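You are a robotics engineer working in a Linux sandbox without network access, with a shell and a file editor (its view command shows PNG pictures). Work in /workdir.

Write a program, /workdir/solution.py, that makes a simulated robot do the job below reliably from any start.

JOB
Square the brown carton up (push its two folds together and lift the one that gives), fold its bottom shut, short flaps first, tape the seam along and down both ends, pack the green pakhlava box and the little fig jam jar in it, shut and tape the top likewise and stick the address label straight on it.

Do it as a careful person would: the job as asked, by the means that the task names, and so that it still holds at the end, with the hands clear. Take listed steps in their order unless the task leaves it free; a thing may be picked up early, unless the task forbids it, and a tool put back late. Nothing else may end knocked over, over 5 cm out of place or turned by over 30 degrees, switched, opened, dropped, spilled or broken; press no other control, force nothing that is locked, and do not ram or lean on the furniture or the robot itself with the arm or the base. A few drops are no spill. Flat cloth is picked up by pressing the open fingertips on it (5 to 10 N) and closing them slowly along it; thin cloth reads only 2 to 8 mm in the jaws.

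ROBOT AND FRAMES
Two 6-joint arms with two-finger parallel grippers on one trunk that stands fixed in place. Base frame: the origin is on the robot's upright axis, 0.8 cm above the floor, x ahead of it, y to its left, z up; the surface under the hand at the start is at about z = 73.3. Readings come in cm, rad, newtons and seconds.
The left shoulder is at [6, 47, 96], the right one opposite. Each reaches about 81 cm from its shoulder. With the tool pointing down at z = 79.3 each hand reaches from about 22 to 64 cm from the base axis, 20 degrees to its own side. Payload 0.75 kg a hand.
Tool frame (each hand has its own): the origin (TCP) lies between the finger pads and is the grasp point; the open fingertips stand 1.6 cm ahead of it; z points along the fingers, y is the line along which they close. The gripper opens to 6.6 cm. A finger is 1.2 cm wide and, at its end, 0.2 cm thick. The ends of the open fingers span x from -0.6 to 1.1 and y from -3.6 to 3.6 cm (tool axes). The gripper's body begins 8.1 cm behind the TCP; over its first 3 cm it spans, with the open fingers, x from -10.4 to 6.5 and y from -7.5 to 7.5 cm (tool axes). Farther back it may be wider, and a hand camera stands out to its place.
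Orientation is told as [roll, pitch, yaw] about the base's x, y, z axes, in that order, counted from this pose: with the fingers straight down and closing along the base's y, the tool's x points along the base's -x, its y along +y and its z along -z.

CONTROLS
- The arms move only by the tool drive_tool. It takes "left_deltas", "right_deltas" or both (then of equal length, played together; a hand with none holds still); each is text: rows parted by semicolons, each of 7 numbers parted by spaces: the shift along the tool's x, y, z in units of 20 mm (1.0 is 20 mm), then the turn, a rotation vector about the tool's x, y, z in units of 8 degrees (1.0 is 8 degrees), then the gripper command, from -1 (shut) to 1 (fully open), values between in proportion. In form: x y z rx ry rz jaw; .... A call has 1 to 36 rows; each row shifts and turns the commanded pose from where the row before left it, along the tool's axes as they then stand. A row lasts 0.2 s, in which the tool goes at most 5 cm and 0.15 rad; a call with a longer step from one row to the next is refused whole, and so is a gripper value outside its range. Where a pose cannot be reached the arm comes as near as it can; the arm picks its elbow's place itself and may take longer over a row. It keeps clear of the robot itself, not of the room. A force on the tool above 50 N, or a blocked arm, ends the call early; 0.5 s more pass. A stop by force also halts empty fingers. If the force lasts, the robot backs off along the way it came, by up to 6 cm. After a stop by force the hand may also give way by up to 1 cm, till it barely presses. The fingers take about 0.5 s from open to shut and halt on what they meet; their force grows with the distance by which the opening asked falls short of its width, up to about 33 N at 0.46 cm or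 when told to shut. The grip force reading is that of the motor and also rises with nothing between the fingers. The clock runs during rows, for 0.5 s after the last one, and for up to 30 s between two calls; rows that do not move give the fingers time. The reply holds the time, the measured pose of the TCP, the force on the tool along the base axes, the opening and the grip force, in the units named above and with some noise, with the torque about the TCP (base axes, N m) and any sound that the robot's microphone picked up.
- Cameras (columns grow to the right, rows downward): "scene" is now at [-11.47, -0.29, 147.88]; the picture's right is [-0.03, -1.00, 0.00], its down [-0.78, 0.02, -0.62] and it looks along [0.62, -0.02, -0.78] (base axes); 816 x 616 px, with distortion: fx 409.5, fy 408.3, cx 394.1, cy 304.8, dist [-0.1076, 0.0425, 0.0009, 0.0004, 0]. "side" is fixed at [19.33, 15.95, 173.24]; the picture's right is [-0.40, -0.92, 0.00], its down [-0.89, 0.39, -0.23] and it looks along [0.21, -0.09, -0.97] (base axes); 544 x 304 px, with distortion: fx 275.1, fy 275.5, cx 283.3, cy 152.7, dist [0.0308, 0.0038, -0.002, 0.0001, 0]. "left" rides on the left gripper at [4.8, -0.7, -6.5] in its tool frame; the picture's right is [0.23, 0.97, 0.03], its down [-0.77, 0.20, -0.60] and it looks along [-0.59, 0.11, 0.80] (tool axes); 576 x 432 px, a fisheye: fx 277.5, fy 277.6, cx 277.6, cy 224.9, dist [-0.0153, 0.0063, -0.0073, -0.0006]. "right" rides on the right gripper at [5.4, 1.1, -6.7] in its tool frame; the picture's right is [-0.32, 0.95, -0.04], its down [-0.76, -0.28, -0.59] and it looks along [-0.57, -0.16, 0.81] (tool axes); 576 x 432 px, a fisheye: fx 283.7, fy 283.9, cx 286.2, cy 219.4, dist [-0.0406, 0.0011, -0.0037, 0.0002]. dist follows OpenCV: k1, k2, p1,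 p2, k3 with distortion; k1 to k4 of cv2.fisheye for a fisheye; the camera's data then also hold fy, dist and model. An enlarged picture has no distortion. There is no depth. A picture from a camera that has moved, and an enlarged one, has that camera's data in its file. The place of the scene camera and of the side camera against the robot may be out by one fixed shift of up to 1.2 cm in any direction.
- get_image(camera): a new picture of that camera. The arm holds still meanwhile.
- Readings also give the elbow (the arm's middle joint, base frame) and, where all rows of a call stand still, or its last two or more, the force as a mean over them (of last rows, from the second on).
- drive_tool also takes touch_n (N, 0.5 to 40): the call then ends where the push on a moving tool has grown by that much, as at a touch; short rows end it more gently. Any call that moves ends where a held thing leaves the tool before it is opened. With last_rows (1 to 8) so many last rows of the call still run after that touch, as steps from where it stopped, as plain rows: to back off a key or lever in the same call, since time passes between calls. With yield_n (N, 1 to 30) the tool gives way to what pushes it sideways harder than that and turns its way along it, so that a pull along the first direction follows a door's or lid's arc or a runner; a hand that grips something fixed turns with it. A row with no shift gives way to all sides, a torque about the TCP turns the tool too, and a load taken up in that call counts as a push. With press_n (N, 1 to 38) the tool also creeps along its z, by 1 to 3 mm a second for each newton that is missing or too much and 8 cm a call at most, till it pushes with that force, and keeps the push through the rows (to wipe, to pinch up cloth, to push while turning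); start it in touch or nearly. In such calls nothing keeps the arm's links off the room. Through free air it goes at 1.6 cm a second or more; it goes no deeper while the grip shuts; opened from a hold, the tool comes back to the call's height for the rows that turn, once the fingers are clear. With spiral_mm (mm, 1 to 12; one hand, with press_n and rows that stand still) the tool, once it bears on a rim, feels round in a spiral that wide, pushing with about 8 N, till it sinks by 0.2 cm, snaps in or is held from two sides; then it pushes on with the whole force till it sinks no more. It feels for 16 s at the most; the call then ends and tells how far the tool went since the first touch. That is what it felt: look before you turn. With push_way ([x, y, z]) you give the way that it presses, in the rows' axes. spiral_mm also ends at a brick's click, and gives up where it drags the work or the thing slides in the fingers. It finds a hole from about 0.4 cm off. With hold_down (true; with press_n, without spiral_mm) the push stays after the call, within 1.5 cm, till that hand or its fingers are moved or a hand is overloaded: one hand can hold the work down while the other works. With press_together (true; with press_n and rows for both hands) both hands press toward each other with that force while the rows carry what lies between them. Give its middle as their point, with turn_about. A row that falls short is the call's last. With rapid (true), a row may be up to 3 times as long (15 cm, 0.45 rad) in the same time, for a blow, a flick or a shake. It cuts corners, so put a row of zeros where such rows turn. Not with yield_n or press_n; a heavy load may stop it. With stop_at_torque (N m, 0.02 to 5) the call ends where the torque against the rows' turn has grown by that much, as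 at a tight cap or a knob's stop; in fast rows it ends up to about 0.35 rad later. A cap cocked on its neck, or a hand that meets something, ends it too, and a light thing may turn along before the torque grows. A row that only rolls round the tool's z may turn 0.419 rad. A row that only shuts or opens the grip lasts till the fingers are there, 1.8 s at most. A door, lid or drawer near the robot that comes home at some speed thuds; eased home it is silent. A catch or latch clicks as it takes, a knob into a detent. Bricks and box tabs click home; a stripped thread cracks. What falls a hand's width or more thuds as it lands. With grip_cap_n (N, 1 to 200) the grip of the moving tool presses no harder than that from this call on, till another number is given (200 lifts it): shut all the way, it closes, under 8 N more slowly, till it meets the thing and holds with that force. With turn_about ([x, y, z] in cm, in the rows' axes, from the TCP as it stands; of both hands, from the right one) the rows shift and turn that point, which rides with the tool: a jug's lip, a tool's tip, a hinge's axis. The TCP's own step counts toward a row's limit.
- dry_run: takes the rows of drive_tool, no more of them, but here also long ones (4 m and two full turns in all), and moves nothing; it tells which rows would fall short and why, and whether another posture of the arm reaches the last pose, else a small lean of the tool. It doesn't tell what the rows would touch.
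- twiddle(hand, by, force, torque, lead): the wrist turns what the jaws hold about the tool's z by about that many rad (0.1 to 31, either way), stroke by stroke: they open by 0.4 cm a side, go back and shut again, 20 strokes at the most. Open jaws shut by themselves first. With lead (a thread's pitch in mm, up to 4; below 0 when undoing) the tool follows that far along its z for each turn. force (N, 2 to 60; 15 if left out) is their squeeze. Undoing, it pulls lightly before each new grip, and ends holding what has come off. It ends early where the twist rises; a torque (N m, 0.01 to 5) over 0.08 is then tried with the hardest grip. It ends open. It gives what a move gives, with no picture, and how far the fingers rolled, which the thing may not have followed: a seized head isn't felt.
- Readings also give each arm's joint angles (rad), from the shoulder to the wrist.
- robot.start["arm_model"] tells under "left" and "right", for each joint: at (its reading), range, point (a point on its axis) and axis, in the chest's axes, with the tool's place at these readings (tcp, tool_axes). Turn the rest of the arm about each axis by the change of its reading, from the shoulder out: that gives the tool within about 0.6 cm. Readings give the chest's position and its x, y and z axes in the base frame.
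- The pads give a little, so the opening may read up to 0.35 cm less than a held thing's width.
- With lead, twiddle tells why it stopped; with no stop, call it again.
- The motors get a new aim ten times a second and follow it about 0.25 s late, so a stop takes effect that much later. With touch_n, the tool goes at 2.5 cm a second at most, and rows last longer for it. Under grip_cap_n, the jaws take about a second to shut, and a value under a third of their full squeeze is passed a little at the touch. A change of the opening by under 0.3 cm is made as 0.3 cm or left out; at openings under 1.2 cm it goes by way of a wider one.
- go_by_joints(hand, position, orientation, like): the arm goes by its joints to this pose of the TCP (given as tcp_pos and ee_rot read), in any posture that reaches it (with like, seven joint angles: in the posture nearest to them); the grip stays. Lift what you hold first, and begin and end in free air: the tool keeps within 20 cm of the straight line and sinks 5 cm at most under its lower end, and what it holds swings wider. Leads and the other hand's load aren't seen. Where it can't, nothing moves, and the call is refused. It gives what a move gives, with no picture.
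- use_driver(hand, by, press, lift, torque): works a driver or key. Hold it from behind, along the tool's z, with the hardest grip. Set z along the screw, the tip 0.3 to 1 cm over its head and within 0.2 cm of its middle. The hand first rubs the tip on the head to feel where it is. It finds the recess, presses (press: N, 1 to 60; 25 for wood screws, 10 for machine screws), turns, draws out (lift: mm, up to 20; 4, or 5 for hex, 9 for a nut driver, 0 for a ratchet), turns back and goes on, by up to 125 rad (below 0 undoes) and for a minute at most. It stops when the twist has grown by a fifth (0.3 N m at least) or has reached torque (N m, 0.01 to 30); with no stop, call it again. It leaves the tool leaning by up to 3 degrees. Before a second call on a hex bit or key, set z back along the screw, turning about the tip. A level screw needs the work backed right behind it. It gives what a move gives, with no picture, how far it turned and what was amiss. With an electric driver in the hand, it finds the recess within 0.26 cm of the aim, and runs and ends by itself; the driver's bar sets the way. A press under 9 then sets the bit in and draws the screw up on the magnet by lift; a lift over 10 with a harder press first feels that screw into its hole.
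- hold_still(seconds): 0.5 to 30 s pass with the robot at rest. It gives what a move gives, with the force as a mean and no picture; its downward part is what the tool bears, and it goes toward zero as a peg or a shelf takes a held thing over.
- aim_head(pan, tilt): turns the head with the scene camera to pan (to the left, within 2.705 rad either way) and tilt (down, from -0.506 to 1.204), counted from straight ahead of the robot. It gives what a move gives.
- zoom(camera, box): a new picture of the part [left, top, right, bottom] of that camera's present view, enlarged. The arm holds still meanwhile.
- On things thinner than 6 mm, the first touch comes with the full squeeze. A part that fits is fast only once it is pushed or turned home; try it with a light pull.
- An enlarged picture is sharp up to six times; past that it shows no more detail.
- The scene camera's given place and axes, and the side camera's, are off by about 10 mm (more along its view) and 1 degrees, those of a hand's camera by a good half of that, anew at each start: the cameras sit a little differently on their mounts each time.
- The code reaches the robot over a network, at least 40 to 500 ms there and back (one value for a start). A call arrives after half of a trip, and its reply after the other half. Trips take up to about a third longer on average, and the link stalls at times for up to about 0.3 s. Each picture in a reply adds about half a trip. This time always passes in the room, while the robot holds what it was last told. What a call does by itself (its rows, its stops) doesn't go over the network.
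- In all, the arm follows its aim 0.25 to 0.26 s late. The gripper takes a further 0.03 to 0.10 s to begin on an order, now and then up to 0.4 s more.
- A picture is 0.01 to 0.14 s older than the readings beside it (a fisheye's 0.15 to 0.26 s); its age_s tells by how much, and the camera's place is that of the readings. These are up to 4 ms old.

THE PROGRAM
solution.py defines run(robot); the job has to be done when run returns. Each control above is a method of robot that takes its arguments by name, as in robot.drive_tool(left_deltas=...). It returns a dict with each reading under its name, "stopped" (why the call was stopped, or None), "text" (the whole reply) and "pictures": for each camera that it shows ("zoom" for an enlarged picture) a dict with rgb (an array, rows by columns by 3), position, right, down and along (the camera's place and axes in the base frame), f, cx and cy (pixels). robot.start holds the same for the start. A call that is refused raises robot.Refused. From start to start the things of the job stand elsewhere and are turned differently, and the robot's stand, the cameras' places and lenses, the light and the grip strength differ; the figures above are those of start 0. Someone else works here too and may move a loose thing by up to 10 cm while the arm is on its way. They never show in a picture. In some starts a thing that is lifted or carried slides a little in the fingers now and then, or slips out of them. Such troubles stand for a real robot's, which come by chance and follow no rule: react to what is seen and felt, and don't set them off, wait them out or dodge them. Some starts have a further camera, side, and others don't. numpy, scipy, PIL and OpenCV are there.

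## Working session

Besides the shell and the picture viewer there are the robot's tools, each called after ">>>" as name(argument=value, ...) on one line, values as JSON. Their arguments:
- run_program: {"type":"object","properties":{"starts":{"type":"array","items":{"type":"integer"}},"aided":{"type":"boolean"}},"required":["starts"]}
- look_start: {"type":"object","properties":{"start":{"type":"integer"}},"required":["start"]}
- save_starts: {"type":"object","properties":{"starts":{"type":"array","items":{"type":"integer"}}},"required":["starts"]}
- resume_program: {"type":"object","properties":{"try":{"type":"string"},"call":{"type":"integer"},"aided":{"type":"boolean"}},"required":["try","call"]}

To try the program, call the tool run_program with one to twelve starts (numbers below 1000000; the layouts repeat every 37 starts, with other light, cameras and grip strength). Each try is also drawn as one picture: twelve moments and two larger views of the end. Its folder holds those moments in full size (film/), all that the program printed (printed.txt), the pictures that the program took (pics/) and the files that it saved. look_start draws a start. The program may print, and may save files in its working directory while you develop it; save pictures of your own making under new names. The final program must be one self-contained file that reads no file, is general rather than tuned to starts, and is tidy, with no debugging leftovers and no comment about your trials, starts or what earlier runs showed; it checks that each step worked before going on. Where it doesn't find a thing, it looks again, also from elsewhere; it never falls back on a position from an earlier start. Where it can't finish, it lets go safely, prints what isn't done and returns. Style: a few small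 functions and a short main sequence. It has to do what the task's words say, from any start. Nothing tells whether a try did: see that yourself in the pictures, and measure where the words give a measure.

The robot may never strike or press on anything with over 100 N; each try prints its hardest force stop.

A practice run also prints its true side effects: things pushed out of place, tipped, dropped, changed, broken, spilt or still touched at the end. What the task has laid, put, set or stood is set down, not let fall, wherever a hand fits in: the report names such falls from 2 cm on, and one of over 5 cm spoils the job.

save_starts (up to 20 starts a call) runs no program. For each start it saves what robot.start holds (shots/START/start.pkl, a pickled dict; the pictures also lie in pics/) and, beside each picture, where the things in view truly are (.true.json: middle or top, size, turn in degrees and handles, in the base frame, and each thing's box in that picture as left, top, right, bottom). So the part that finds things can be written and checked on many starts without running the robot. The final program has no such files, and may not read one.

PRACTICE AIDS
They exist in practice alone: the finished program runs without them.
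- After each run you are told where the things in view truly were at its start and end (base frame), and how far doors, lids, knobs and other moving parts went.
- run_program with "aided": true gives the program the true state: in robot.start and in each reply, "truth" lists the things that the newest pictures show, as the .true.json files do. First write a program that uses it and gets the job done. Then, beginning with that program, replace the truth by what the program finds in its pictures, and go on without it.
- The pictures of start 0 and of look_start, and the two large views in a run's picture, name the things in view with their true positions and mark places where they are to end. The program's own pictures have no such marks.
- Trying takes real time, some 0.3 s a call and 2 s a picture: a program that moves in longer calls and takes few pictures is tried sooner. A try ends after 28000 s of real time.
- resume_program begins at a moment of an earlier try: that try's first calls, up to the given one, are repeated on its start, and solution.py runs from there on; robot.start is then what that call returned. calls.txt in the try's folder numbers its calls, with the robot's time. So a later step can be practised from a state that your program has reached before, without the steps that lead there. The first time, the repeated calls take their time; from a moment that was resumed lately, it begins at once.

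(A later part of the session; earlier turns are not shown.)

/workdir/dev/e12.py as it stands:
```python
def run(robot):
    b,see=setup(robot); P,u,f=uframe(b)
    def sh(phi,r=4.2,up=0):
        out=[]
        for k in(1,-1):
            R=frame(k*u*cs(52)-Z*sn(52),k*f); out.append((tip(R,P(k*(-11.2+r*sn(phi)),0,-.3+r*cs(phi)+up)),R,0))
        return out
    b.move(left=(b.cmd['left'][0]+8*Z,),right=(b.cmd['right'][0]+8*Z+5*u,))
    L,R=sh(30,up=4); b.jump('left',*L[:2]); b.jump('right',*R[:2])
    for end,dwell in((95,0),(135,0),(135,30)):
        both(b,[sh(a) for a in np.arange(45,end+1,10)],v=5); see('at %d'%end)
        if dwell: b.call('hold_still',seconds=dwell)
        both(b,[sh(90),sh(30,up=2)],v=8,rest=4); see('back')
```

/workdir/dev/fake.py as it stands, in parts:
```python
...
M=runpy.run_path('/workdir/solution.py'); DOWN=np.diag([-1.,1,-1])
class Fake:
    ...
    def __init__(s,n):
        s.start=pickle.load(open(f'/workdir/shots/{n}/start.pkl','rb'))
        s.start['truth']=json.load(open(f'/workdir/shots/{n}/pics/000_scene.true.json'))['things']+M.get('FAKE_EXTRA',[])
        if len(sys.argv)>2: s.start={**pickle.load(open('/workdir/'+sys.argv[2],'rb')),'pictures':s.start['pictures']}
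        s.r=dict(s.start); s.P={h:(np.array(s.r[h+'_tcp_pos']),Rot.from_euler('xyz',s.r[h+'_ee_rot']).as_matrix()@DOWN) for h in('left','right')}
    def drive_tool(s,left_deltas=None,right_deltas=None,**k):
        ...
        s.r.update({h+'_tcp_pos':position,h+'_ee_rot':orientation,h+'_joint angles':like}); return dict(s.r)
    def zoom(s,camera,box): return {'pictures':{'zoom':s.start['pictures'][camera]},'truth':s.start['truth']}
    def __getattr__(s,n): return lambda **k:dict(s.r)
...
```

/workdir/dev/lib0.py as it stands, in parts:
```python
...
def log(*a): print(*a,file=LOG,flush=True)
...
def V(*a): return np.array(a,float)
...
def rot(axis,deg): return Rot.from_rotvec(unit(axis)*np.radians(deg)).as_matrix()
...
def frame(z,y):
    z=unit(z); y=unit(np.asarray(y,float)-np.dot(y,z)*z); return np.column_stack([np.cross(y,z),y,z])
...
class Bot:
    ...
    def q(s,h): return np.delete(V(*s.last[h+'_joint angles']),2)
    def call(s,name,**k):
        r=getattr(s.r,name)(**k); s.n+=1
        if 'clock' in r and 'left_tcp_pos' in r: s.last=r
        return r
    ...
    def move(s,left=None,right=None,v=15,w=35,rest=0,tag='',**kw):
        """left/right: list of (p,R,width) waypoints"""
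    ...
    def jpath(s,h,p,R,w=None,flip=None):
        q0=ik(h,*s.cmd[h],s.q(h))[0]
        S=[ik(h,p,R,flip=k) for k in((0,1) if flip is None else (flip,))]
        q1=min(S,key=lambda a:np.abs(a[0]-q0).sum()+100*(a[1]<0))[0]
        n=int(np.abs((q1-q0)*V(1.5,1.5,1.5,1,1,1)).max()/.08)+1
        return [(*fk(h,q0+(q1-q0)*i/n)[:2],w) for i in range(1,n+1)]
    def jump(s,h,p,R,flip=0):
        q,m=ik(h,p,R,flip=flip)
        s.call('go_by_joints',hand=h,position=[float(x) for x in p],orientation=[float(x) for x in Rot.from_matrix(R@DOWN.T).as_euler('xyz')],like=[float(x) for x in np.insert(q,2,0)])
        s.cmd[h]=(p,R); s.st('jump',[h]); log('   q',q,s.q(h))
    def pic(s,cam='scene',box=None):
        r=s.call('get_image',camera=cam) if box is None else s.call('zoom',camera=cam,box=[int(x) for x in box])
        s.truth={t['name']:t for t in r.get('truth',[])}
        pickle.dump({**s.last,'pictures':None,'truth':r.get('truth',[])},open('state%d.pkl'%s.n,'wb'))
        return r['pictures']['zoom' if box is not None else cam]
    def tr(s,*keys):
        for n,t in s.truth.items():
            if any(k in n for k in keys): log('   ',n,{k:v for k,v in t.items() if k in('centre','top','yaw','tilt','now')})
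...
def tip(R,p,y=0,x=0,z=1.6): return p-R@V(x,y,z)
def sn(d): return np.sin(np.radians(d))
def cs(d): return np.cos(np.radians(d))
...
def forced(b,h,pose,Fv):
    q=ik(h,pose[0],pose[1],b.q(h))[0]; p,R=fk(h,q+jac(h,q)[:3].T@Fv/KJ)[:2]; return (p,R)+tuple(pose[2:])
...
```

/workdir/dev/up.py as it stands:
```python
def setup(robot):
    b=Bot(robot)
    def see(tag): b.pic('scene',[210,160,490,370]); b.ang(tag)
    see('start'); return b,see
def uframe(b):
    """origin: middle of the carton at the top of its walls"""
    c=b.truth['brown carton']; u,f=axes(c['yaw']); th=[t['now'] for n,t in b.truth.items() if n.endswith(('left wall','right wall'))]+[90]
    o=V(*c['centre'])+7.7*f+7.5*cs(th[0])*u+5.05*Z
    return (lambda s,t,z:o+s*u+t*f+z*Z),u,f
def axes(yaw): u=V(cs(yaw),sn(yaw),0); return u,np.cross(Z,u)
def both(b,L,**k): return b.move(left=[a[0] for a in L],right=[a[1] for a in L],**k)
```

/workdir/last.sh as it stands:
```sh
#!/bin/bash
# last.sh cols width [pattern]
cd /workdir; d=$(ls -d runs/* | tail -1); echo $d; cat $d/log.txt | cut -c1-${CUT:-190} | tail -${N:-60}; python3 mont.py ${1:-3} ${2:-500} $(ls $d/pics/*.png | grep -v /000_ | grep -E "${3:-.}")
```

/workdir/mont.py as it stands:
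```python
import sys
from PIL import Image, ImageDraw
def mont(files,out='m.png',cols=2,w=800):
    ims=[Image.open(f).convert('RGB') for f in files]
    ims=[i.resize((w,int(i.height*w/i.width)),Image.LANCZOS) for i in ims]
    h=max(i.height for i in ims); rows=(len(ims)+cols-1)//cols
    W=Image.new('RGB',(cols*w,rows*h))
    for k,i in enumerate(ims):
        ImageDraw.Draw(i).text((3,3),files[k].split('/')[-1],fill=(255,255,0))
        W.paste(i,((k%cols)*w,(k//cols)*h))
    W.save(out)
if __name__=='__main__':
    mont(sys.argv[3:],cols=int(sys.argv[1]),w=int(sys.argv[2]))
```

>>> resume_program(try="023_start3", call=52, aided=true)

```text
start 3: the program crashed; ended at 98 s after 1 calls; force stops 0; side effects: none; picture: runs/025_start3/film.png
truly, at the start (base frame, cm): brown carton middle [39.1, -11.7, 74.3], turned -72.0 degrees; green pakhlava box middle [34.1, 31.5, 75.9], turned -30.0 degrees; brown carton inside top [34.8, -13.1, 82.0], turned -72.0 degrees; little fig jam jar middle [32.5, 20.8, 76.7], turned -97.0 degrees; address label middle [51.8, 21.5, 81.7], turned -56.0 degrees; brown carton left bottom flap middle [29.9, -10.9, 75.0], turned to 0.0 degrees (shut 90.0, open 0.0); brown carton left wall middle [38.0, -8.4, 75.0], turned to 2.0 degrees (shut 90.0, open 0.0); brown carton front bottom flap middle [30.6, -14.4, 74.3], turned to 0.0 degrees (shut 90.0, open 0.0); brown carton left top flap middle [46.1, -5.8, 75.0], turned to 0.0 degrees (shut 90.0, open 0.0); brown carton front top flap middle [47.5, -9.0, 74.3], turned to 0.0 degrees (shut 90.0, open 0.0); brown carton back bottom flap middle [35.2, -28.7, 75.2], turned to 0.0 degrees (shut 90.0, open 0.0); brown carton back wall middle [43.6, -26.0,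 75.2], turned to 178.0 degrees (shut 90.0, open 0.0); label feeder middle [54.0, 22.9, 77.9], turned -56.0 degrees; brown carton back top flap middle [52.1, -23.3, 75.2], turned to 0.0 degrees (shut 90.0, open 0.0)
truly, at the end (base frame, cm): brown carton middle [31.6, -8.4, 86.8], turned -72.0 degrees; green pakhlava box middle [34.1, 31.5, 75.9], turned -30.0 degrees; brown carton inside top [38.9, -6.0, 91.3], turned -72.0 degrees; little fig jam jar middle [32.5, 20.8, 76.7], turned -97.0 degrees; address label middle [51.8, 21.5, 81.7], turned -56.0 degrees; brown carton right wall middle [42.6, -17.4, 86.8], turned to 83.3 degrees (shut 90.0, open 0.0); brown carton left wall middle [35.6, 3.8, 86.8], turned to 83.3 degrees (shut 90.0, open 0.0); brown carton right top flap middle [42.6, -17.4, 78.3], turned to -0.0 degrees (shut 90.0, open 0.0); brown carton left top flap middle [35.6, 3.8, 78.3], turned to 0.0 degrees (shut 90.0, open 0.0); brown carton left bottom flap middle [36.2, 1.0, 94.0], turned to 49.6 degrees (shut 90.0, open 0.0); brown carton right bottom flap middle [42.0, -14.5, 93.9], turned to 50.5 degrees (shut 90.0, open 0.0); brown carton back wall middle [46.6, -5.2, 86.8], turned to 96.7 degrees (shut 90.0, open 0.0); brown carton back top flap middle [46.5, -5.2, 77.9], turned to 1.4 degrees (shut 90.0, open 0.0); brown carton back bottom flap middle [46.9, -5.1, 95.7], turned to -4.5 degrees (shut 90.0, open 0.0); brown carton front top flap middle [31.6, -8.4, 77.9], turned to 0.4 degrees (shut 90.0, open 0.0); brown carton front bottom flap middle [31.3, -8.5, 95.7], turned to -4.3 degrees (shut 90.0, open 0.0)
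truly, parts that move: brown carton left bottom flap turns from 90 (shut) to 0 (open) degrees: 0 at the start, 0 to 49.6 on the way, 49.6 at the end; brown carton left wall turns from 90 (shut) to 0 (open) degrees: 2 at the start, 2 to 83.3 on the way, 83.3 at the end; brown carton front bottom flap turns from 90 (shut) to 0 (open) degrees: 0 at the start, -4.3 to 0 on the way, -4.3 at the end; brown carton left top flap turns from 90 (shut) to 0 (open) degrees: 0 at the start, 0 to 0 on the way, 0 at the end; brown carton front top flap turns from 90 (shut) to 0 (open) degrees: 0 at the start, 0 to 0.4 on the way, 0.4 at the end; brown carton back bottom flap turns from 90 (shut) to 0 (open) degrees: 0 at the start, -4.5 to 0 on the way, -4.5 at the end; brown carton back wall turns from 90 (shut) to 0 (open) degrees: 178 at the start, 96.7 to 178 on the way, 96.7 at the end; brown carton back top flap turns from 90 (shut) to 0 (open) degrees: 0 at the start, 0 to 1.4 on the way, 1.4 at the end
Traceback (most recent call last):
  File "solution.py", line 176, in run
    b.move(left=(b.cmd['left'][0]+8*Z,),right=(b.cmd['right'][0]+8*Z+5*u,))
    ~~~~~~^^^^^^^^^^^^^^^^^^^^^^^^^^^^^^^^^^^^^^^^^^^^^^^^^^^^^^^^^^^^^^^^^
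  File "solution.py", line 73, in move
    if m<0: log('UNREACHABLE',tag,h,i,p,q2,m); raise SystemError('reach')
                                               ^^^^^^^^^^^^^^^^^^^^^^^^^^
SystemError: reach
```

```bash
cd /workdir && N=60 CUT=150 ./last.sh 4 390
```

```text
runs/025_start3
  1 TRUTH start 31.6,-8.4,86.8 -72.0 90 bb=-4 bf=-4 bl=49 br=50 tb=1 tf=0 wb=96 wl=83 wr=83
UNREACHABLE  right 1 [ 43.36 -26.15  89.57] [ 0.06  0.78  1.62 -1.89 -1.76  2.05] -0.022605361688213366
```

View /workdir/m.png

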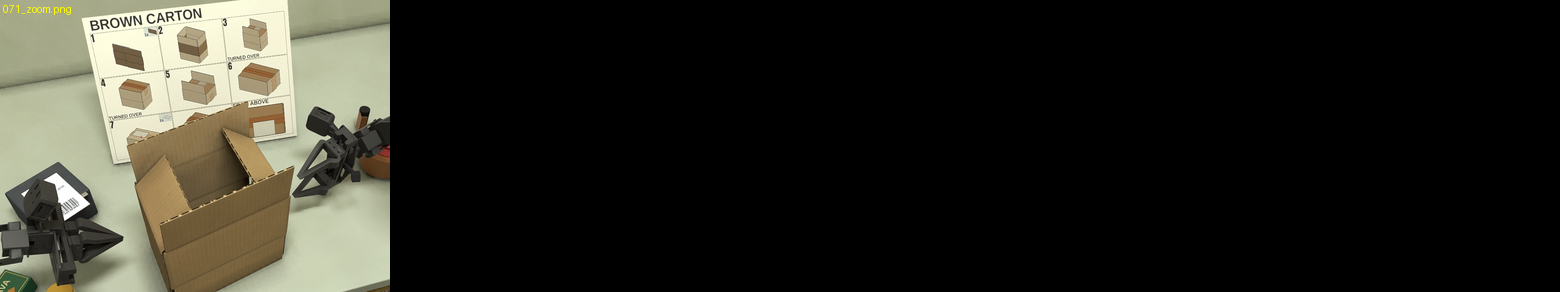

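```bash
cd /workdir && sed -i "s/right=(b.cmd\['right'\]\[0\]+8\*Z+5\*u,))/right=(b.cmd['right'][0]+10*Z,rot(Z,-20)@b.cmd['right'][1]))/" dev/e12.py && cat dev/lib0.py dev/up.py dev/e12.py > solution.py && python3 dev/fake.py 3 runs/025_start3/state1.pkl 2>&1 | tail -3
```

```text
fake ok
```

>>> resume_program(try="023_start3", call=52, aided=true)

```text
start 3: the program ran to its end; ended at 153 s after 17 calls; force stops 0; side effects: none; picture: runs/026_start3/film.png
truly, at the start (base frame, cm): brown carton middle [39.1, -11.7, 74.3], turned -72.0 degrees; green pakhlava box middle [34.1, 31.5, 75.9], turned -30.0 degrees; brown carton inside top [34.8, -13.1, 82.0], turned -72.0 degrees; little fig jam jar middle [32.5, 20.8, 76.7], turned -97.0 degrees; address label middle [51.8, 21.5, 81.7], turned -56.0 degrees; brown carton left bottom flap middle [29.9, -10.9, 75.0], turned to 0.0 degrees (shut 90.0, open 0.0); brown carton left wall middle [38.0, -8.4, 75.0], turned to 2.0 degrees (shut 90.0, open 0.0); brown carton front bottom flap middle [30.6, -14.4, 74.3], turned to 0.0 degrees (shut 90.0, open 0.0); brown carton left top flap middle [46.1, -5.8, 75.0], turned to 0.0 degrees (shut 90.0, open 0.0); brown carton front top flap middle [47.5, -9.0, 74.3], turned to 0.0 degrees (shut 90.0, open 0.0); brown carton back bottom flap middle [35.2, -28.7, 75.2], turned to 0.0 degrees (shut 90.0, open 0.0); brown carton back wall middle [43.6, -26.0, 75.2], turned to 178.0 degrees (shut 90.0, open 0.0); label feeder middle [54.0, 22.9, 77.9], turned -56.0 degrees; brown carton back top flap middle [52.1, -23.3, 75.2], turned to 0.0 degrees (shut 90.0, open 0.0)
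truly, at the end (base frame, cm): brown carton middle [31.9, -9.1, 86.8], turned -71.0 degrees; green pakhlava box middle [34.1, 31.5, 75.9], turned -30.0 degrees; brown carton inside top [39.1, -6.6, 91.3], turned -71.0 degrees; little fig jam jar middle [32.5, 20.8, 76.7], turned -97.0 degrees; address label middle [51.8, 21.5, 81.7], turned -56.0 degrees; brown carton left bottom flap middle [36.5, 0.7, 89.1], turned to 127.9 degrees (shut 90.0, open 0.0); brown carton right bottom flap middle [42.0, -14.7, 89.1], turned to 127.8 degrees (shut 90.0, open 0.0); brown carton left wall middle [35.7, 3.6, 86.8], turned to 86.7 degrees (shut 90.0, open 0.0); brown carton right wall middle [42.9, -17.6, 86.8], turned to 86.8 degrees (shut 90.0, open 0.0); brown carton back bottom flap middle [46.8, -4.9, 95.7], turned to -1.4 degrees (shut 90.0, open 0.0); brown carton front bottom flap middle [31.8, -9.1, 95.7], turned to -1.4 degrees (shut 90.0, open 0.0); brown carton back wall middle [46.7, -4.9, 86.8], turned to 93.2 degrees (shut 90.0, open 0.0); brown carton left top flap middle [35.7, 3.6, 78.3], turned to 0.0 degrees (shut 90.0, open 0.0); brown carton right top flap middle [42.8, -17.6, 78.3], turned to -0.0 degrees (shut 90.0, open 0.0); brown carton front top flap middle [32.0, -9.0, 77.9], turned to 2.4 degrees (shut 90.0, open 0.0); brown carton back top flap middle [46.6, -5.0, 77.9], turned to 0.7 degrees (shut 90.0, open 0.0)
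truly, parts that move: brown carton left bottom flap turns from 90 (shut) to 0 (open) degrees: 0 at the start, 0 to 128.5 on the way, 127.9 at the end; brown carton left wall turns from 90 (shut) to 0 (open) degrees: 2 at the start, 2 to 87.4 on the way, 86.7 at the end; brown carton front bottom flap turns from 90 (shut) to 0 (open) degrees: 0 at the start, -6.1 to 0 on the way, -1.4 at the end; brown carton left top flap turns from 90 (shut) to 0 (open) degrees: 0 at the start, 0 to 0 on the way, 0 at the end; brown carton front top flap turns from 90 (shut) to 0 (open) degrees: 0 at the start, -7.7 to 2.4 on the way, 2.4 at the end; brown carton back bottom flap turns from 90 (shut) to 0 (open) degrees: 0 at the start, -4.8 to 0 on the way, -1.4 at the end; brown carton back wall turns from 90 (shut) to 0 (open) degrees: 178 at the start, 92.6 to 178 on the way, 93.2 at the end; brown carton back top flap turns from 90 (shut) to 0 (open) degrees: 0 at the start, 0 to 10.6 on the way, 0.7 at the end
```

```bash
cd /workdir && N=60 CUT=150 ./last.sh 4 390
```

```text
runs/026_start3
  1 TRUTH start 31.6,-8.4,86.8 -72.0 90 bb=-4 bf=-4 bl=49 br=50 tb=1 tf=0 wb=96 wl=83 wr=83
2  l p 36.8,10.2,93.2 e -0.2,0.2,-0.4 F 2,0,-7 w 0.0
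2  r p 42.4,-23.8,95.5 e -0.2,-0.1,-0.0 F 8,1,-5 w 6.44
3 jump l p 36.1,3.0,98.1 e -0.0,0.3,-2.3 F -0,-2,-4 w 0.0
   q [ 0.89  0.24  1.59  0.34  0.71 -0.56] [ 0.89  0.27  1.61  0.34  0.71 -0.55]
4 jump r p 42.3,-16.7,98.6 e -0.0,-0.3,-1.9 F 1,2,-3 w 6.44
   q [ 0.44  0.32  1.47  0.68  1.32 -1.61] [ 0.44  0.35  1.48  0.67  1.32 -1.6 ]
5  l p 38.0,1.7,94.4 e 1.3,0.9,2.0 F -8,18,24 w 0.0
5  r p 43.0,-15.1,94.3 e 1.4,-0.7,1.9 F 4,-3,22 w 0.0
  6 TRUTH at 95 32.9,-8.4,86.8 -72.0 90 bb=-4 bf=-6 bl=68 br=64 tb=10 tf=-7 wb=94 wl=85 wr=85
7  l p 35.9,2.7,96.5 e -0.2,-0.0,-2.0 F 5,-7,-4 w 0.0
7  r p 42.1,-16.5,96.5 e -0.2,-0.1,-2.0 F 1,0,-5 w 0.0
  8 TRUTH back 31.7,-8.8,86.8 -72.0 90 bb=-2 bf=-3 bl=68 br=64 tb=1 tf=1 wb=93 wl=86 wr=86
9  l p 36.5,0.9,91.1 e 0.1,-1.1,1.3 F 7,-12,12 w 0.0
9  r p 41.3,-14.5,90.3 e -0.7,1.1,0.5 F 2,4,12 w 0.0
  10 TRUTH at 135 32.1,-9.0,86.8 -72.0 90 bb=-1 bf=-1 bl=128 br=130 tb=3 wb=92 wl=87 wr=87
11  l p 35.7,2.9,96.2 e -0.4,0.2,-2.3 F 3,-2,-5 w 0.0
11  r p 42.0,-16.5,96.5 e -0.3,-0.0,-1.9 F 1,1,-5 w 0.0
  12 TRUTH back 31.9,-9.1,86.8 -72.0 90 bb=-1 bf=-1 bl=100 br=100 tb=2 tf=1 wb=92 wl=87 wr=87
13  l p 36.5,0.9,91.1 e 0.1,-1.0,1.3 F 9,-12,13 w 0.0
13  r p 41.4,-14.6,90.3 e -0.7,1.0,0.5 F 1,4,11 w 0.0
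  14 TRUTH at 135 32.0,-9.0,86.8 -71.0 90 bb=-1 bf=-1 bl=128 br=130 tb=2 tf=1 wb=93 wl=86 wr=86
16  l p 35.7,3.0,96.2 e -0.4,0.2,-2.2 F 2,-2,-5 w 0.0
16  r p 41.9,-16.6,96.5 e -0.4,-0.1,-1.9 F 1,0,-6 w 0.0
  17 TRUTH back 31.9,-9.1,86.8 -71.0 90 bb=-1 bf=-1 bl=127 br=127 tb=0 tf=2 wb=93 wl=86 wr=86
```

View /workdir/m.png

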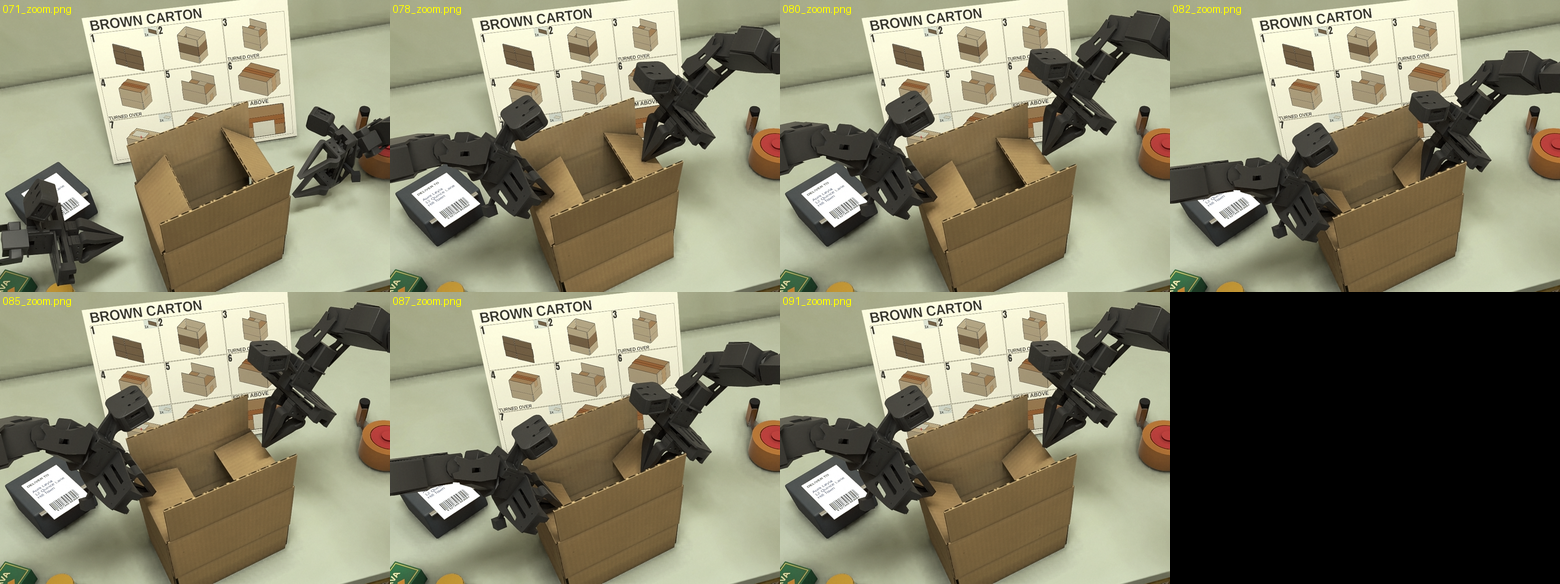

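```bash
cd /workdir
grep -n . runs/026_start3/calls.txt | sed -n '62,70p' | cut -c1-80
cat > dev/e13.py <<'E'
def run(robot):
    b,see=setup(robot); P,u,f=uframe(b)
    def lg(psi,r=5.2,up=0):
        out=[]
        for k in(1,-1):
            R=frame(k*u*cs(42)-Z*sn(42),k*f); out.append((tip(R,P(-k*.7,k*(7.9-r*sn(psi)),.2+r*cs(psi)+up)),R,0))
        return out
    b.move(left=(b.cmd['left'][0]+9*Z,),right=(b.cmd['right'][0]+9*Z,))
    L,R=lg(-40,up=9); b.jump('left',L[0]-4*u,L[1]); b.jump('right',R[0]+4*u,R[1])
    both(b,[lg(-40,up=8),lg(-35,up=1)]); see('beside')
    both(b,[lg(a) for a in range(-20,50,10)],v=5); see('40')
    for dwell in(0,10,30,30):
        both(b,[lg(a) for a in range(40,101,10)],v=6); see('shut')
        if dwell: b.call('hold_still',seconds=dwell)
        both(b,[lg(60),lg(20,up=2)],v=10,rest=4); see('back')
    b.call('hold_still',seconds=15); see('later')
E
cat dev/lib0.py dev/up.py dev/e13.py > solution.py && python3 dev/fake.py 3 runs/026_start3/state12.pkl 2>&1 | tail -3
```

```text
62:62 113.7 s zoom
63:63 116.5 s drive_tool
64:64 116.6 s zoom
65:65 119.6 s drive_tool
66:66 119.7 s zoom
67:67 150.3 s hold_still
68:68 153.0 s drive_tool
69:69 153.1 s zoom
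fake ok
```

>>> resume_program(try="026_start3", call=63, aided=true)

```text
start 3: the program ran to its end; ended at 231 s after 29 calls; force stops 0; side effects: pc carton back bottom is still touched; picture: runs/027_start3/film.png
truly, at the start (base frame, cm): brown carton middle [39.1, -11.7, 74.3], turned -72.0 degrees; green pakhlava box middle [34.1, 31.5, 75.9], turned -30.0 degrees; brown carton inside top [34.8, -13.1, 82.0], turned -72.0 degrees; little fig jam jar middle [32.5, 20.8, 76.7], turned -97.0 degrees; address label middle [51.8, 21.5, 81.7], turned -56.0 degrees; brown carton left bottom flap middle [29.9, -10.9, 75.0], turned to 0.0 degrees (shut 90.0, open 0.0); brown carton left wall middle [38.0, -8.4, 75.0], turned to 2.0 degrees (shut 90.0, open 0.0); brown carton front bottom flap middle [30.6, -14.4, 74.3], turned to 0.0 degrees (shut 90.0, open 0.0); brown carton left top flap middle [46.1, -5.8, 75.0], turned to 0.0 degrees (shut 90.0, open 0.0); brown carton front top flap middle [47.5, -9.0, 74.3], turned to 0.0 degrees (shut 90.0, open 0.0); brown carton back bottom flap middle [35.2, -28.7, 75.2], turned to 0.0 degrees (shut 90.0, open 0.0); brown carton back wall middle [43.6, -26.0, 75.2], turned to 178.0 degrees (shut 90.0, open 0.0); label feeder middle [54.0, 22.9, 77.9], turned -56.0 degrees; brown carton back top flap middle [52.1, -23.3, 75.2], turned to 0.0 degrees (shut 90.0, open 0.0)
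truly, at the end (base frame, cm): brown carton middle [32.4, -10.9, 86.8], turned -59.0 degrees; green pakhlava box middle [34.1, 31.5, 75.9], turned -30.0 degrees; brown carton inside top [38.8, -7.1, 91.6], turned -59.0 degrees; little fig jam jar middle [32.5, 20.8, 76.7], turned -97.0 degrees; address label middle [51.8, 21.5, 81.7], turned -56.0 degrees; brown carton back bottom flap middle [44.7, -4.2, 96.2], turned to 15.1 degrees (shut 90.0, open 0.0); brown carton front bottom flap middle [34.7, -9.5, 94.3], turned to 52.7 degrees (shut 90.0, open 0.0); brown carton back wall middle [45.9, -3.5, 87.5], turned to 92.0 degrees (shut 90.0, open 0.0); brown carton right bottom flap middle [42.8, -13.6, 92.1], turned to 86.3 degrees (shut 90.0, open 0.0); brown carton left bottom flap middle [35.1, -1.0, 91.9], turned to 88.6 degrees (shut 90.0, open 0.0); brown carton left wall middle [33.4, 2.4, 87.1], turned to 88.0 degrees (shut 90.0, open 0.0); brown carton right wall middle [44.9, -16.8, 87.1], turned to 88.0 degrees (shut 90.0, open 0.0); brown carton back top flap middle [46.3, -3.2, 78.6], turned to -1.4 degrees (shut 90.0, open 0.0); brown carton front top flap middle [32.9, -10.6, 77.9], turned to 2.4 degrees (shut 90.0, open 0.0); brown carton left top flap middle [33.8, 2.6, 78.7], turned to 0.0 degrees (shut 90.0, open 0.0); label feeder middle [54.0, 22.9, 77.9], turned -56.0 degrees
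truly, parts that move: brown carton left bottom flap turns from 90 (shut) to 0 (open) degrees: 0 at the start, 0 to 128.2 on the way, 88.6 at the end; brown carton left wall turns from 90 (shut) to 0 (open) degrees: 2 at the start, 2 to 88.2 on the way, 88 at the end; brown carton front bottom flap turns from 90 (shut) to 0 (open) degrees: 0 at the start, -6.1 to 90.6 on the way, 52.7 at the end; brown carton left top flap turns from 90 (shut) to 0 (open) degrees: 0 at the start, 0 to 0 on the way, 0 at the end; brown carton front top flap turns from 90 (shut) to 0 (open) degrees: 0 at the start, -7.7 to 11.2 on the way, 2.4 at the end; brown carton back bottom flap turns from 90 (shut) to 0 (open) degrees: 0 at the start, -4.8 to 30.9 on the way, 15.1 at the end; brown carton back wall turns from 90 (shut) to 0 (open) degrees: 178 at the start, 91.8 to 178 on the way, 92 at the end; brown carton back top flap turns from 90 (shut) to 0 (open) degrees: 0 at the start, -4.3 to 10.6 on the way, -1.4 at the end
```

```bash
cd /workdir && N=60 CUT=120 ./last.sh 4 390 | awk 'NR<16 || /TRUTH|TEXT/'
```

```text
runs/027_start3
  1 TRUTH start 31.9,-9.1,86.8 -72.0 90 bb=-1 bf=-1 bl=100 br=100 tb=2 tf=1 wb=92 wl=87 wr=87
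2  l p 35.8,3.0,105.0 e 0.1,0.1,-0.2 F 1,-1,-4 w 0.0
2  r p 42.0,-16.7,105.5 e -0.1,-0.3,-0.1 F 0,0,-4 w 0.0
3 jump l p 48.2,2.5,105.0 e 0.0,0.5,-1.1 F -9,7,-3 w 0.0
   q [ 0.69  0.46  1.14  0.55  0.87 -0.78] [ 0.68  0.46  1.15  0.54  0.88 -0.78]
4 jump r p 30.7,-16.2,105.1 e 0.2,-0.0,-1.0 F 8,3,1 w 0.0
   q [ 0.52 -0.05  1.85  0.87  1.26 -1.61] [ 0.52 -0.03  1.85  0.85  1.26 -1.6 ]
5  l p 49.1,-1.6,97.8 e 0.0,0.3,-0.6 F 2,-1,3 w 0.0
5  r p 29.4,-12.4,98.3 e -0.2,-0.2,-0.1 F 2,-0,4 w 0.0
  6 TRUTH beside 31.9,-9.1,86.8 -72.0 90 bb=-1 bf=-1 bl=100 br=100 tb=2 tf=1 wb=92 wl=87 wr=87
7  l p 46.2,-1.7,95.9 e 3.2,2.2,-1.2 F 16,-6,3 w 0.0
7  r p 35.0,-10.4,96.9 e -0.6,-0.1,-0.2 F -12,-9,7 w 0.0
  8 TRUTH 40 33.2,-10.4,86.8 -59.0 90 bb=14 bf=27 bl=100 br=100 tb=1 tf=0 wb=92 wl=87 wr=87
9  l p 44.5,-2.7,94.7 e 3.1,1.6,2.5 F 2,11,22 w 0.0
  10 TRUTH shut 32.2,-11.1,86.7 -59.0 90 bb=30 bf=90 bl=99 br=100 tb=-4 tf=9 wb=92 wl=87 wr=87
  12 TRUTH back 32.3,-11.0,86.8 -59.0 86 bb=12 bf=45 bl=88 br=87 tb=-1 tf=2 wb=92 wl=87 wr=87
  14 TRUTH shut 31.9,-11.2,86.7 -59.0 90 bb=29 bf=90 bl=90 br=90 tb=0 tf=11 wb=92 wl=87 wr=87
  17 TRUTH back 32.5,-10.9,86.8 -59.0 88 bb=14 bf=52 bl=88 br=87 tb=-1 tf=2 wb=92 wl=87 wr=87
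  19 TRUTH shut 31.9,-11.2,86.7 -59.0 90 bb=30 bf=90 bl=90 br=90 tb=1 tf=11 wb=91 wl=88 wr=88
  22 TRUTH back 32.5,-10.9,86.8 -59.0 87 bb=15 bf=52 bl=88 br=87 tb=-1 tf=2 wb=92 wl=87 wr=87
  24 TRUTH shut 31.9,-11.2,86.7 -59.0 90 bb=29 bf=90 bl=90 br=90 tf=11 wb=91 wl=88 wr=88
  27 TRUTH back 32.4,-10.9,86.8 -59.0 87 bb=15 bf=52 bl=88 br=86 tb=-1 tf=2 wb=92 wl=88 wr=88
  29 TRUTH later 32.4,-10.9,86.8 -59.0 87 bb=15 bf=52 bl=88 br=86 tb=-1 tf=2 wb=92 wl=88 wr=88
```

View /workdir/m.png

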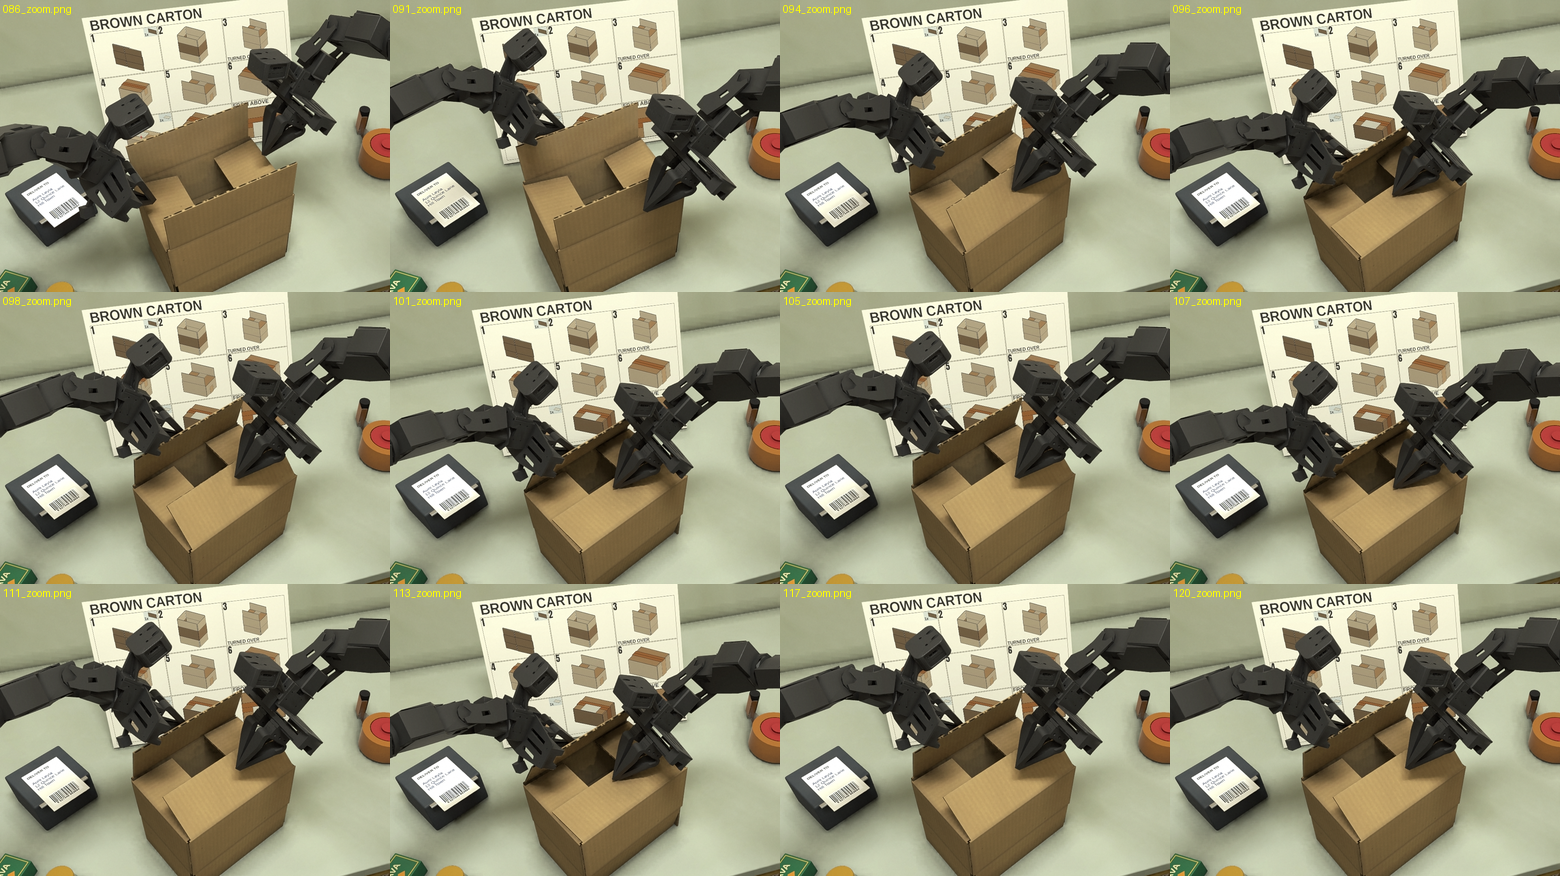

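```bash
cd /workdir
grep -E "^(9|11|13|18|21) " runs/027_start3/log.txt; python3 - <<'E'
import cv2,numpy as np
a=cv2.imread('/workdir/runs/027_start3/pics/096_zoom.png'); b=cv2.imread('/workdir/runs/023_start3/pics/068_zoom.png'); print(a.shape)
cv2.imwrite('/workdir/m.png',np.hstack([a,b[:a.shape[0]]]))
E
```

```text
9  l p 44.5,-2.7,94.7 e 3.1,1.6,2.5 F 2,11,22 w 0.0
9  r p 37.3,-9.3,93.3 e 0.0,0.4,1.1 F -2,-2,16 w 0.0
11  l p 44.4,-3.1,98.3 e -0.2,0.3,-1.7 F -5,7,-2 w 0.0
11  r p 34.3,-10.7,98.7 e 0.2,0.1,-1.3 F 8,6,-2 w 0.0
13  l p 44.2,-2.9,94.8 e 2.8,1.5,2.5 F 1,11,23 w 0.0
13  r p 37.1,-9.4,93.3 e -0.1,0.3,1.1 F -2,-3,15 w 0.0
18  l p 44.2,-2.9,94.8 e 2.8,1.5,2.5 F 1,10,22 w 0.0
18  r p 37.1,-9.4,93.3 e -0.2,0.3,1.1 F -4,-4,16 w 0.0
21  l p 44.5,-3.2,98.8 e -0.1,0.2,-1.2 F -9,9,-1 w 0.0
21  r p 34.3,-10.8,98.7 e 0.2,-0.1,-1.3 F 8,6,-2 w 0.0
(612, 816, 3)
```

View /workdir/m.png

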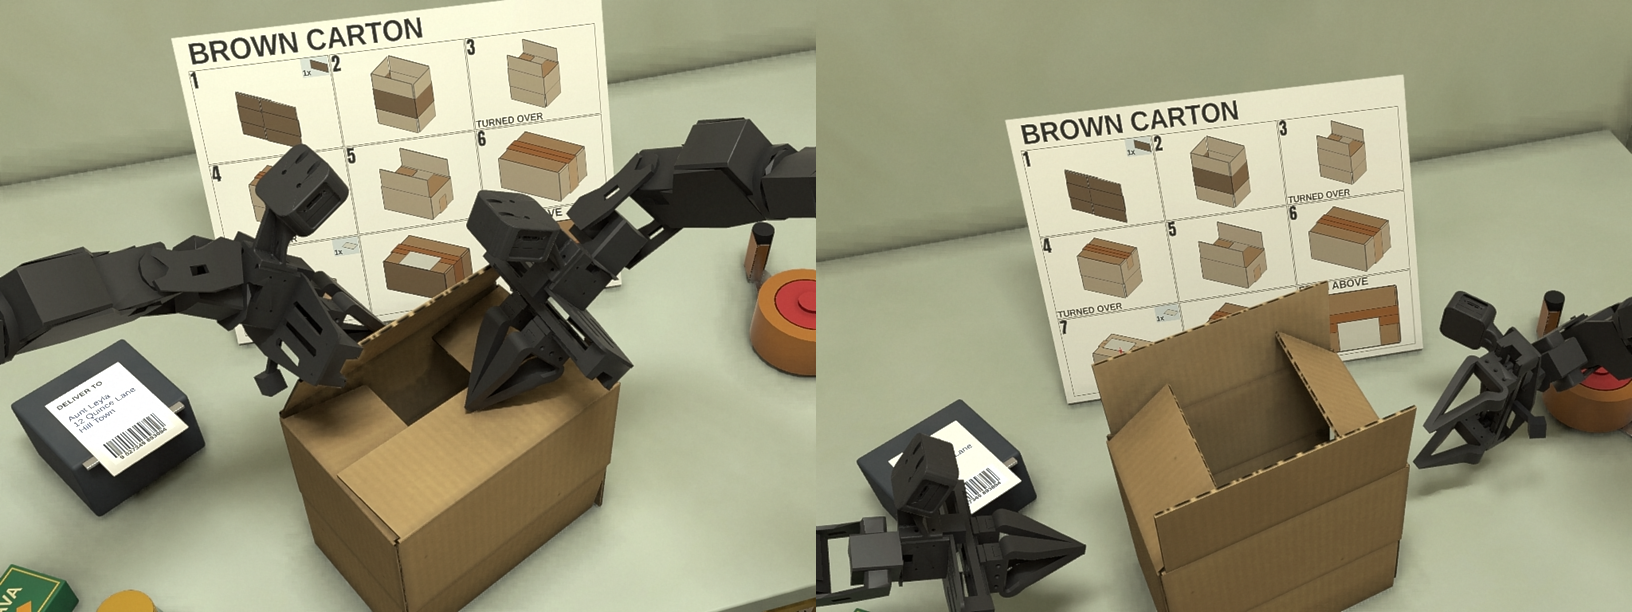

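```bash
cd /workdir && tail -2 runs/027_start3/calls.txt; sed -n '74,76p' runs/027_start3/calls.txt
cat > dev/gun.py <<'E'
GP=V(-4.5,-1.75,-.6); GR=frame(-Z,Y); RO=V(14.15,-5.05,0)
def gat(pt,where,Gn): return where+Gn@(GP-pt),Gn@GR
def use(fw,lean=0):
    up=Z*cs(lean)+fw*sn(lean); fw=fw*cs(lean)-Z*sn(lean)
    return np.column_stack([fw,up,np.cross(fw,up)])@np.column_stack([V(cs(-120),sn(-120),0),V(cs(150),sn(150),0),-Z]).T
FAKE_EXTRA=[{'name':'red tape gun','centre':[50,-46,77],'yaw':20}]
E
python3 - <<'E'
s=open('/workdir/dev/fake.py').read()
s=s.replace("        s.r=dict(s.start);","        s.start['truth']=M.get('FAKE_EXTRA',[])+s.start['truth']\n        s.r=dict(s.start);").replace("    def zoom(s,camera,box)","    def get_image(s,camera): return s.zoom(camera,0)\n    def zoom(s,camera,box)")
open('/workdir/dev/fake.py','w').write(s)
E
cat > dev/e14.py <<'E'
def run(robot):
    b,see=setup(robot); P,u,f=uframe(b)
    def pose(k,s,t,z,e=50,w=0):
        R=frame(k*u*cs(e)-Z*sn(e),k*f); return tip(R,P(s,t,z)),R,w
    b.move(left=(b.cmd['left'][0]+8*Z,)); b.jump('left',*pose(1,-3,11,12)[:2])
    b.move(right=[pose(-1,3,-5,6,42),forced(b,'right',pose(-1,3,-3.5,.3,42),-10*Z)],v=8)
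    b.move(left=[pose(1,-3,11,6.5),pose(1,-3,6,6.5),pose(1,-3,2,5),pose(1,-3,1.5,0)],v=6); see('both down')
    b.call('hold_still',seconds=8)
    b.move(left=pose(1,-7,0,9,40,6),right=pose(-1,14,-5,12,50)); see('up'); P,u,f=uframe(b)
    b.move(left=[pose(1,-8,0,7,40,6),forced(b,'left',pose(1,-8,0,.5,40,6),-12*Z)],v=6); see('held')
    b.pic('scene',[440,170,660,335]); b.tr('gun'); g=b.truth['red tape gun']
    p,R=gat(V(0,0,0),V(*g['centre']),rot(Z,g['yaw']))
    b.jump('right',p+22*Z,R); b.move(right=[(p+8*Z,R,5)]); b.move(right=(p-.2*Z,R,5),v=6); b.move(right=(None,None,0),rest=4); b.move(right=(p+25*Z,),v=12)
    b.move(right=b.jpath('right',*gat(RO,P(17,0,2),use(-u))),v=24,w=40); see('gun'); b.tr('gun'); log(b.q('right')); b.pic('right'); b.pic('side')
E
cat dev/lib0.py dev/up.py dev/gun.py dev/e14.py > solution.py && python3 dev/fake.py 3 runs/027_start3/state12.pkl 2>&1 | tail -3; tail -1 /tmp/fake/log.txt
```

```text
91 230.9 s hold_still
92 231.0 s zoom
74 128.6 s drive_tool
75 128.6 s zoom
76 131.0 s drive_tool
    return r['pictures']['zoom' if box is not None else cam]
           ~~~~~~~~~~~~~^^^^^^^^^^^^^^^^^^^^^^^^^^^^^^^^^^^^
KeyError: 'right'
[ 0.76 -0.07  2.15 -2.72  0.55 -0.89]
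```

```bash
cd /workdir && sed -i "s/{'zoom':s.start\['pictures'\]\[camera\]}/{'zoom':s.start['pictures'][camera],**s.start['pictures']}/" dev/fake.py && python3 dev/fake.py 3 runs/027_start3/state12.pkl 2>&1 | tail -3
```

```text
fake ok
```

>>> resume_program(try="027_start3", call=74, aided=true)

```text
start 3: the program crashed; ended at 152 s after 12 calls; force stops 1, the hardest at 50 N; side effects: pc carton is still touched; pc carton back is still touched; picture: runs/028_start3/film.png
truly, at the start (base frame, cm): brown carton middle [39.1, -11.7, 74.3], turned -72.0 degrees; green pakhlava box middle [34.1, 31.5, 75.9], turned -30.0 degrees; brown carton inside top [34.8, -13.1, 82.0], turned -72.0 degrees; little fig jam jar middle [32.5, 20.8, 76.7], turned -97.0 degrees; address label middle [51.8, 21.5, 81.7], turned -56.0 degrees; brown carton left bottom flap middle [29.9, -10.9, 75.0], turned to 0.0 degrees (shut 90.0, open 0.0); brown carton left wall middle [38.0, -8.4, 75.0], turned to 2.0 degrees (shut 90.0, open 0.0); brown carton front bottom flap middle [30.6, -14.4, 74.3], turned to 0.0 degrees (shut 90.0, open 0.0); brown carton left top flap middle [46.1, -5.8, 75.0], turned to 0.0 degrees (shut 90.0, open 0.0); brown carton front top flap middle [47.5, -9.0, 74.3], turned to 0.0 degrees (shut 90.0, open 0.0); brown carton back bottom flap middle [35.2, -28.7, 75.2], turned to 0.0 degrees (shut 90.0, open 0.0); brown carton back wall middle [43.6, -26.0, 75.2], turned to 178.0 degrees (shut 90.0, open 0.0); label feeder middle [54.0, 22.9, 77.9], turned -56.0 degrees; brown carton back top flap middle [52.1, -23.3, 75.2], turned to 0.0 degrees (shut 90.0, open 0.0)
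truly, at the end (base frame, cm): brown carton middle [23.8, -10.4, 82.6], turned -59.0 degrees; green pakhlava box middle [34.1, 31.5, 75.9], turned -30.0 degrees; brown carton inside top [25.8, -9.2, 91.2], turned -59.0 degrees; little fig jam jar middle [32.5, 20.8, 76.7], turned -97.0 degrees; address label middle [51.8, 21.5, 81.7], turned -56.0 degrees; brown carton back wall middle [33.4, -5.0, 93.3], turned to 91.2 degrees (shut 90.0, open 0.0); brown carton left wall middle [22.8, 1.9, 88.0], turned to 88.8 degrees (shut 90.0, open 0.0); brown carton back bottom flap middle [27.5, -8.5, 98.9], turned to 15.6 degrees (shut 90.0, open 0.0); brown carton left bottom flap middle [21.8, -3.2, 91.4], turned to 86.9 degrees (shut 90.0, open 0.0); brown carton back top flap middle [38.7, -1.8, 86.9], turned to -0.3 degrees (shut 90.0, open 0.0); brown carton left top flap middle [27.9, 4.9, 81.9], turned to -0.0 degrees (shut 90.0, open 0.0); brown carton right bottom flap middle [29.4, -15.8, 91.7], turned to 83.7 degrees (shut 90.0, open 0.0); brown carton front bottom flap middle [20.3, -12.6, 90.0], turned to 35.3 degrees (shut 90.0, open 0.0); brown carton right wall middle [34.4, -17.3, 88.0], turned to 88.8 degrees (shut 90.0, open 0.0); brown carton front top flap middle [29.4, -7.1, 76.6], turned to 7.9 degrees (shut 90.0, open 0.0); brown carton right top flap middle [39.3, -14.1, 81.9], turned to 2.5 degrees (shut 90.0, open 0.0)
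truly, parts that move: brown carton left bottom flap turns from 90 (shut) to 0 (open) degrees: 0 at the start, 0 to 100.1 on the way, 86.9 at the end; brown carton left wall turns from 90 (shut) to 0 (open) degrees: 2 at the start, 2 to 90.3 on the way, 88.8 at the end; brown carton front bottom flap turns from 90 (shut) to 0 (open) degrees: 0 at the start, -1.5 to 90.6 on the way, 35.3 at the end; brown carton left top flap turns from 90 (shut) to 0 (open) degrees: 0 at the start, 0 to 1 on the way, -0 at the end; brown carton front top flap turns from 90 (shut) to 0 (open) degrees: 0 at the start, -4.4 to 18.6 on the way, 7.9 at the end; brown carton back bottom flap turns from 90 (shut) to 0 (open) degrees: 0 at the start, -1.5 to 34.5 on the way, 15.6 at the end; brown carton back wall turns from 90 (shut) to 0 (open) degrees: 178 at the start, 89.7 to 178 on the way, 91.2 at the end; brown carton back top flap turns from 90 (shut) to 0 (open) degrees: 0 at the start, -4.3 to 5.9 on the way, -0.3 at the end
Traceback (most recent call last):
  File "solution.py", line 185, in run
    b.pic('scene',[440,170,660,335]); b.tr('gun'); g=b.truth['red tape gun']
                                                     ~~~~~~~^^^^^^^^^^^^^^^^
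KeyError: 'red tape gun'
```

```bash
cd /workdir && N=60 CUT=120 ./last.sh 4 390
```

```text
runs/028_start3
  1 TRUTH start 32.3,-11.0,86.8 -59.0 86 bb=12 bf=45 bl=88 br=87 tb=-1 tf=2 wb=92 wl=87 wr=87
2  l p 44.5,-3.1,104.8 e 0.1,-0.1,-1.5 F 2,-1,-5 w 0.0
3 jump l p 46.7,1.6,102.8 e 0.2,-0.2,-2.3 F 11,-11,2 w 0.0
   q [ 0.79  0.44  1.14  0.2   0.89 -0.31] [ 0.79  0.48  1.14  0.2   0.89 -0.31]
4  r p 37.8,-12.8,93.8 e -0.4,0.3,1.9 F -2,-1,11 w 0.0
5  l p 41.2,-1.8,94.9 e 2.9,1.2,1.8 F 6,1,15 w 0.0
  6 TRUTH both down 30.5,-12.2,86.4 -56.0 88 bb=34 bf=89 bl=89 br=89 tb=0 tf=18 wb=92 wl=87 wr=87
8  l p 35.0,-0.3,100.0 e 0.2,-0.1,-1.9 F 7,-9,-1 w 6.02
8  r p 42.4,-22.9,104.7 e -0.1,-0.1,-0.4 F 1,0,-4 w 0.0
  9 TRUTH up 24.9,-9.7,84.9 -65.0 63 bb=16 bf=50 bl=86 br=87 tb=0 tf=8 tl=1 tr=0 wb=89 wl=90 wr=90
fast joint  left 14 [ 1.11  0.22  2.08  0.04  0.03 -0.05] [ 1.11  0.24  2.09 -0.78  0.    0.77]
10  l p 30.9,2.2,96.3 e 3.1,-0.8,7.0 F -0,1,1 w 6.0
   TEXT ['stopped in row 15 (left hand): the force on the tool passed its limit at 50 N (the readings are from after the
  11 TRUTH held 23.8,-10.4,82.6 -59.0 46 bb=15 bf=35 bl=86 br=83 tb=0 tf=7 tr=2 wb=91 wl=88 wr=88
```

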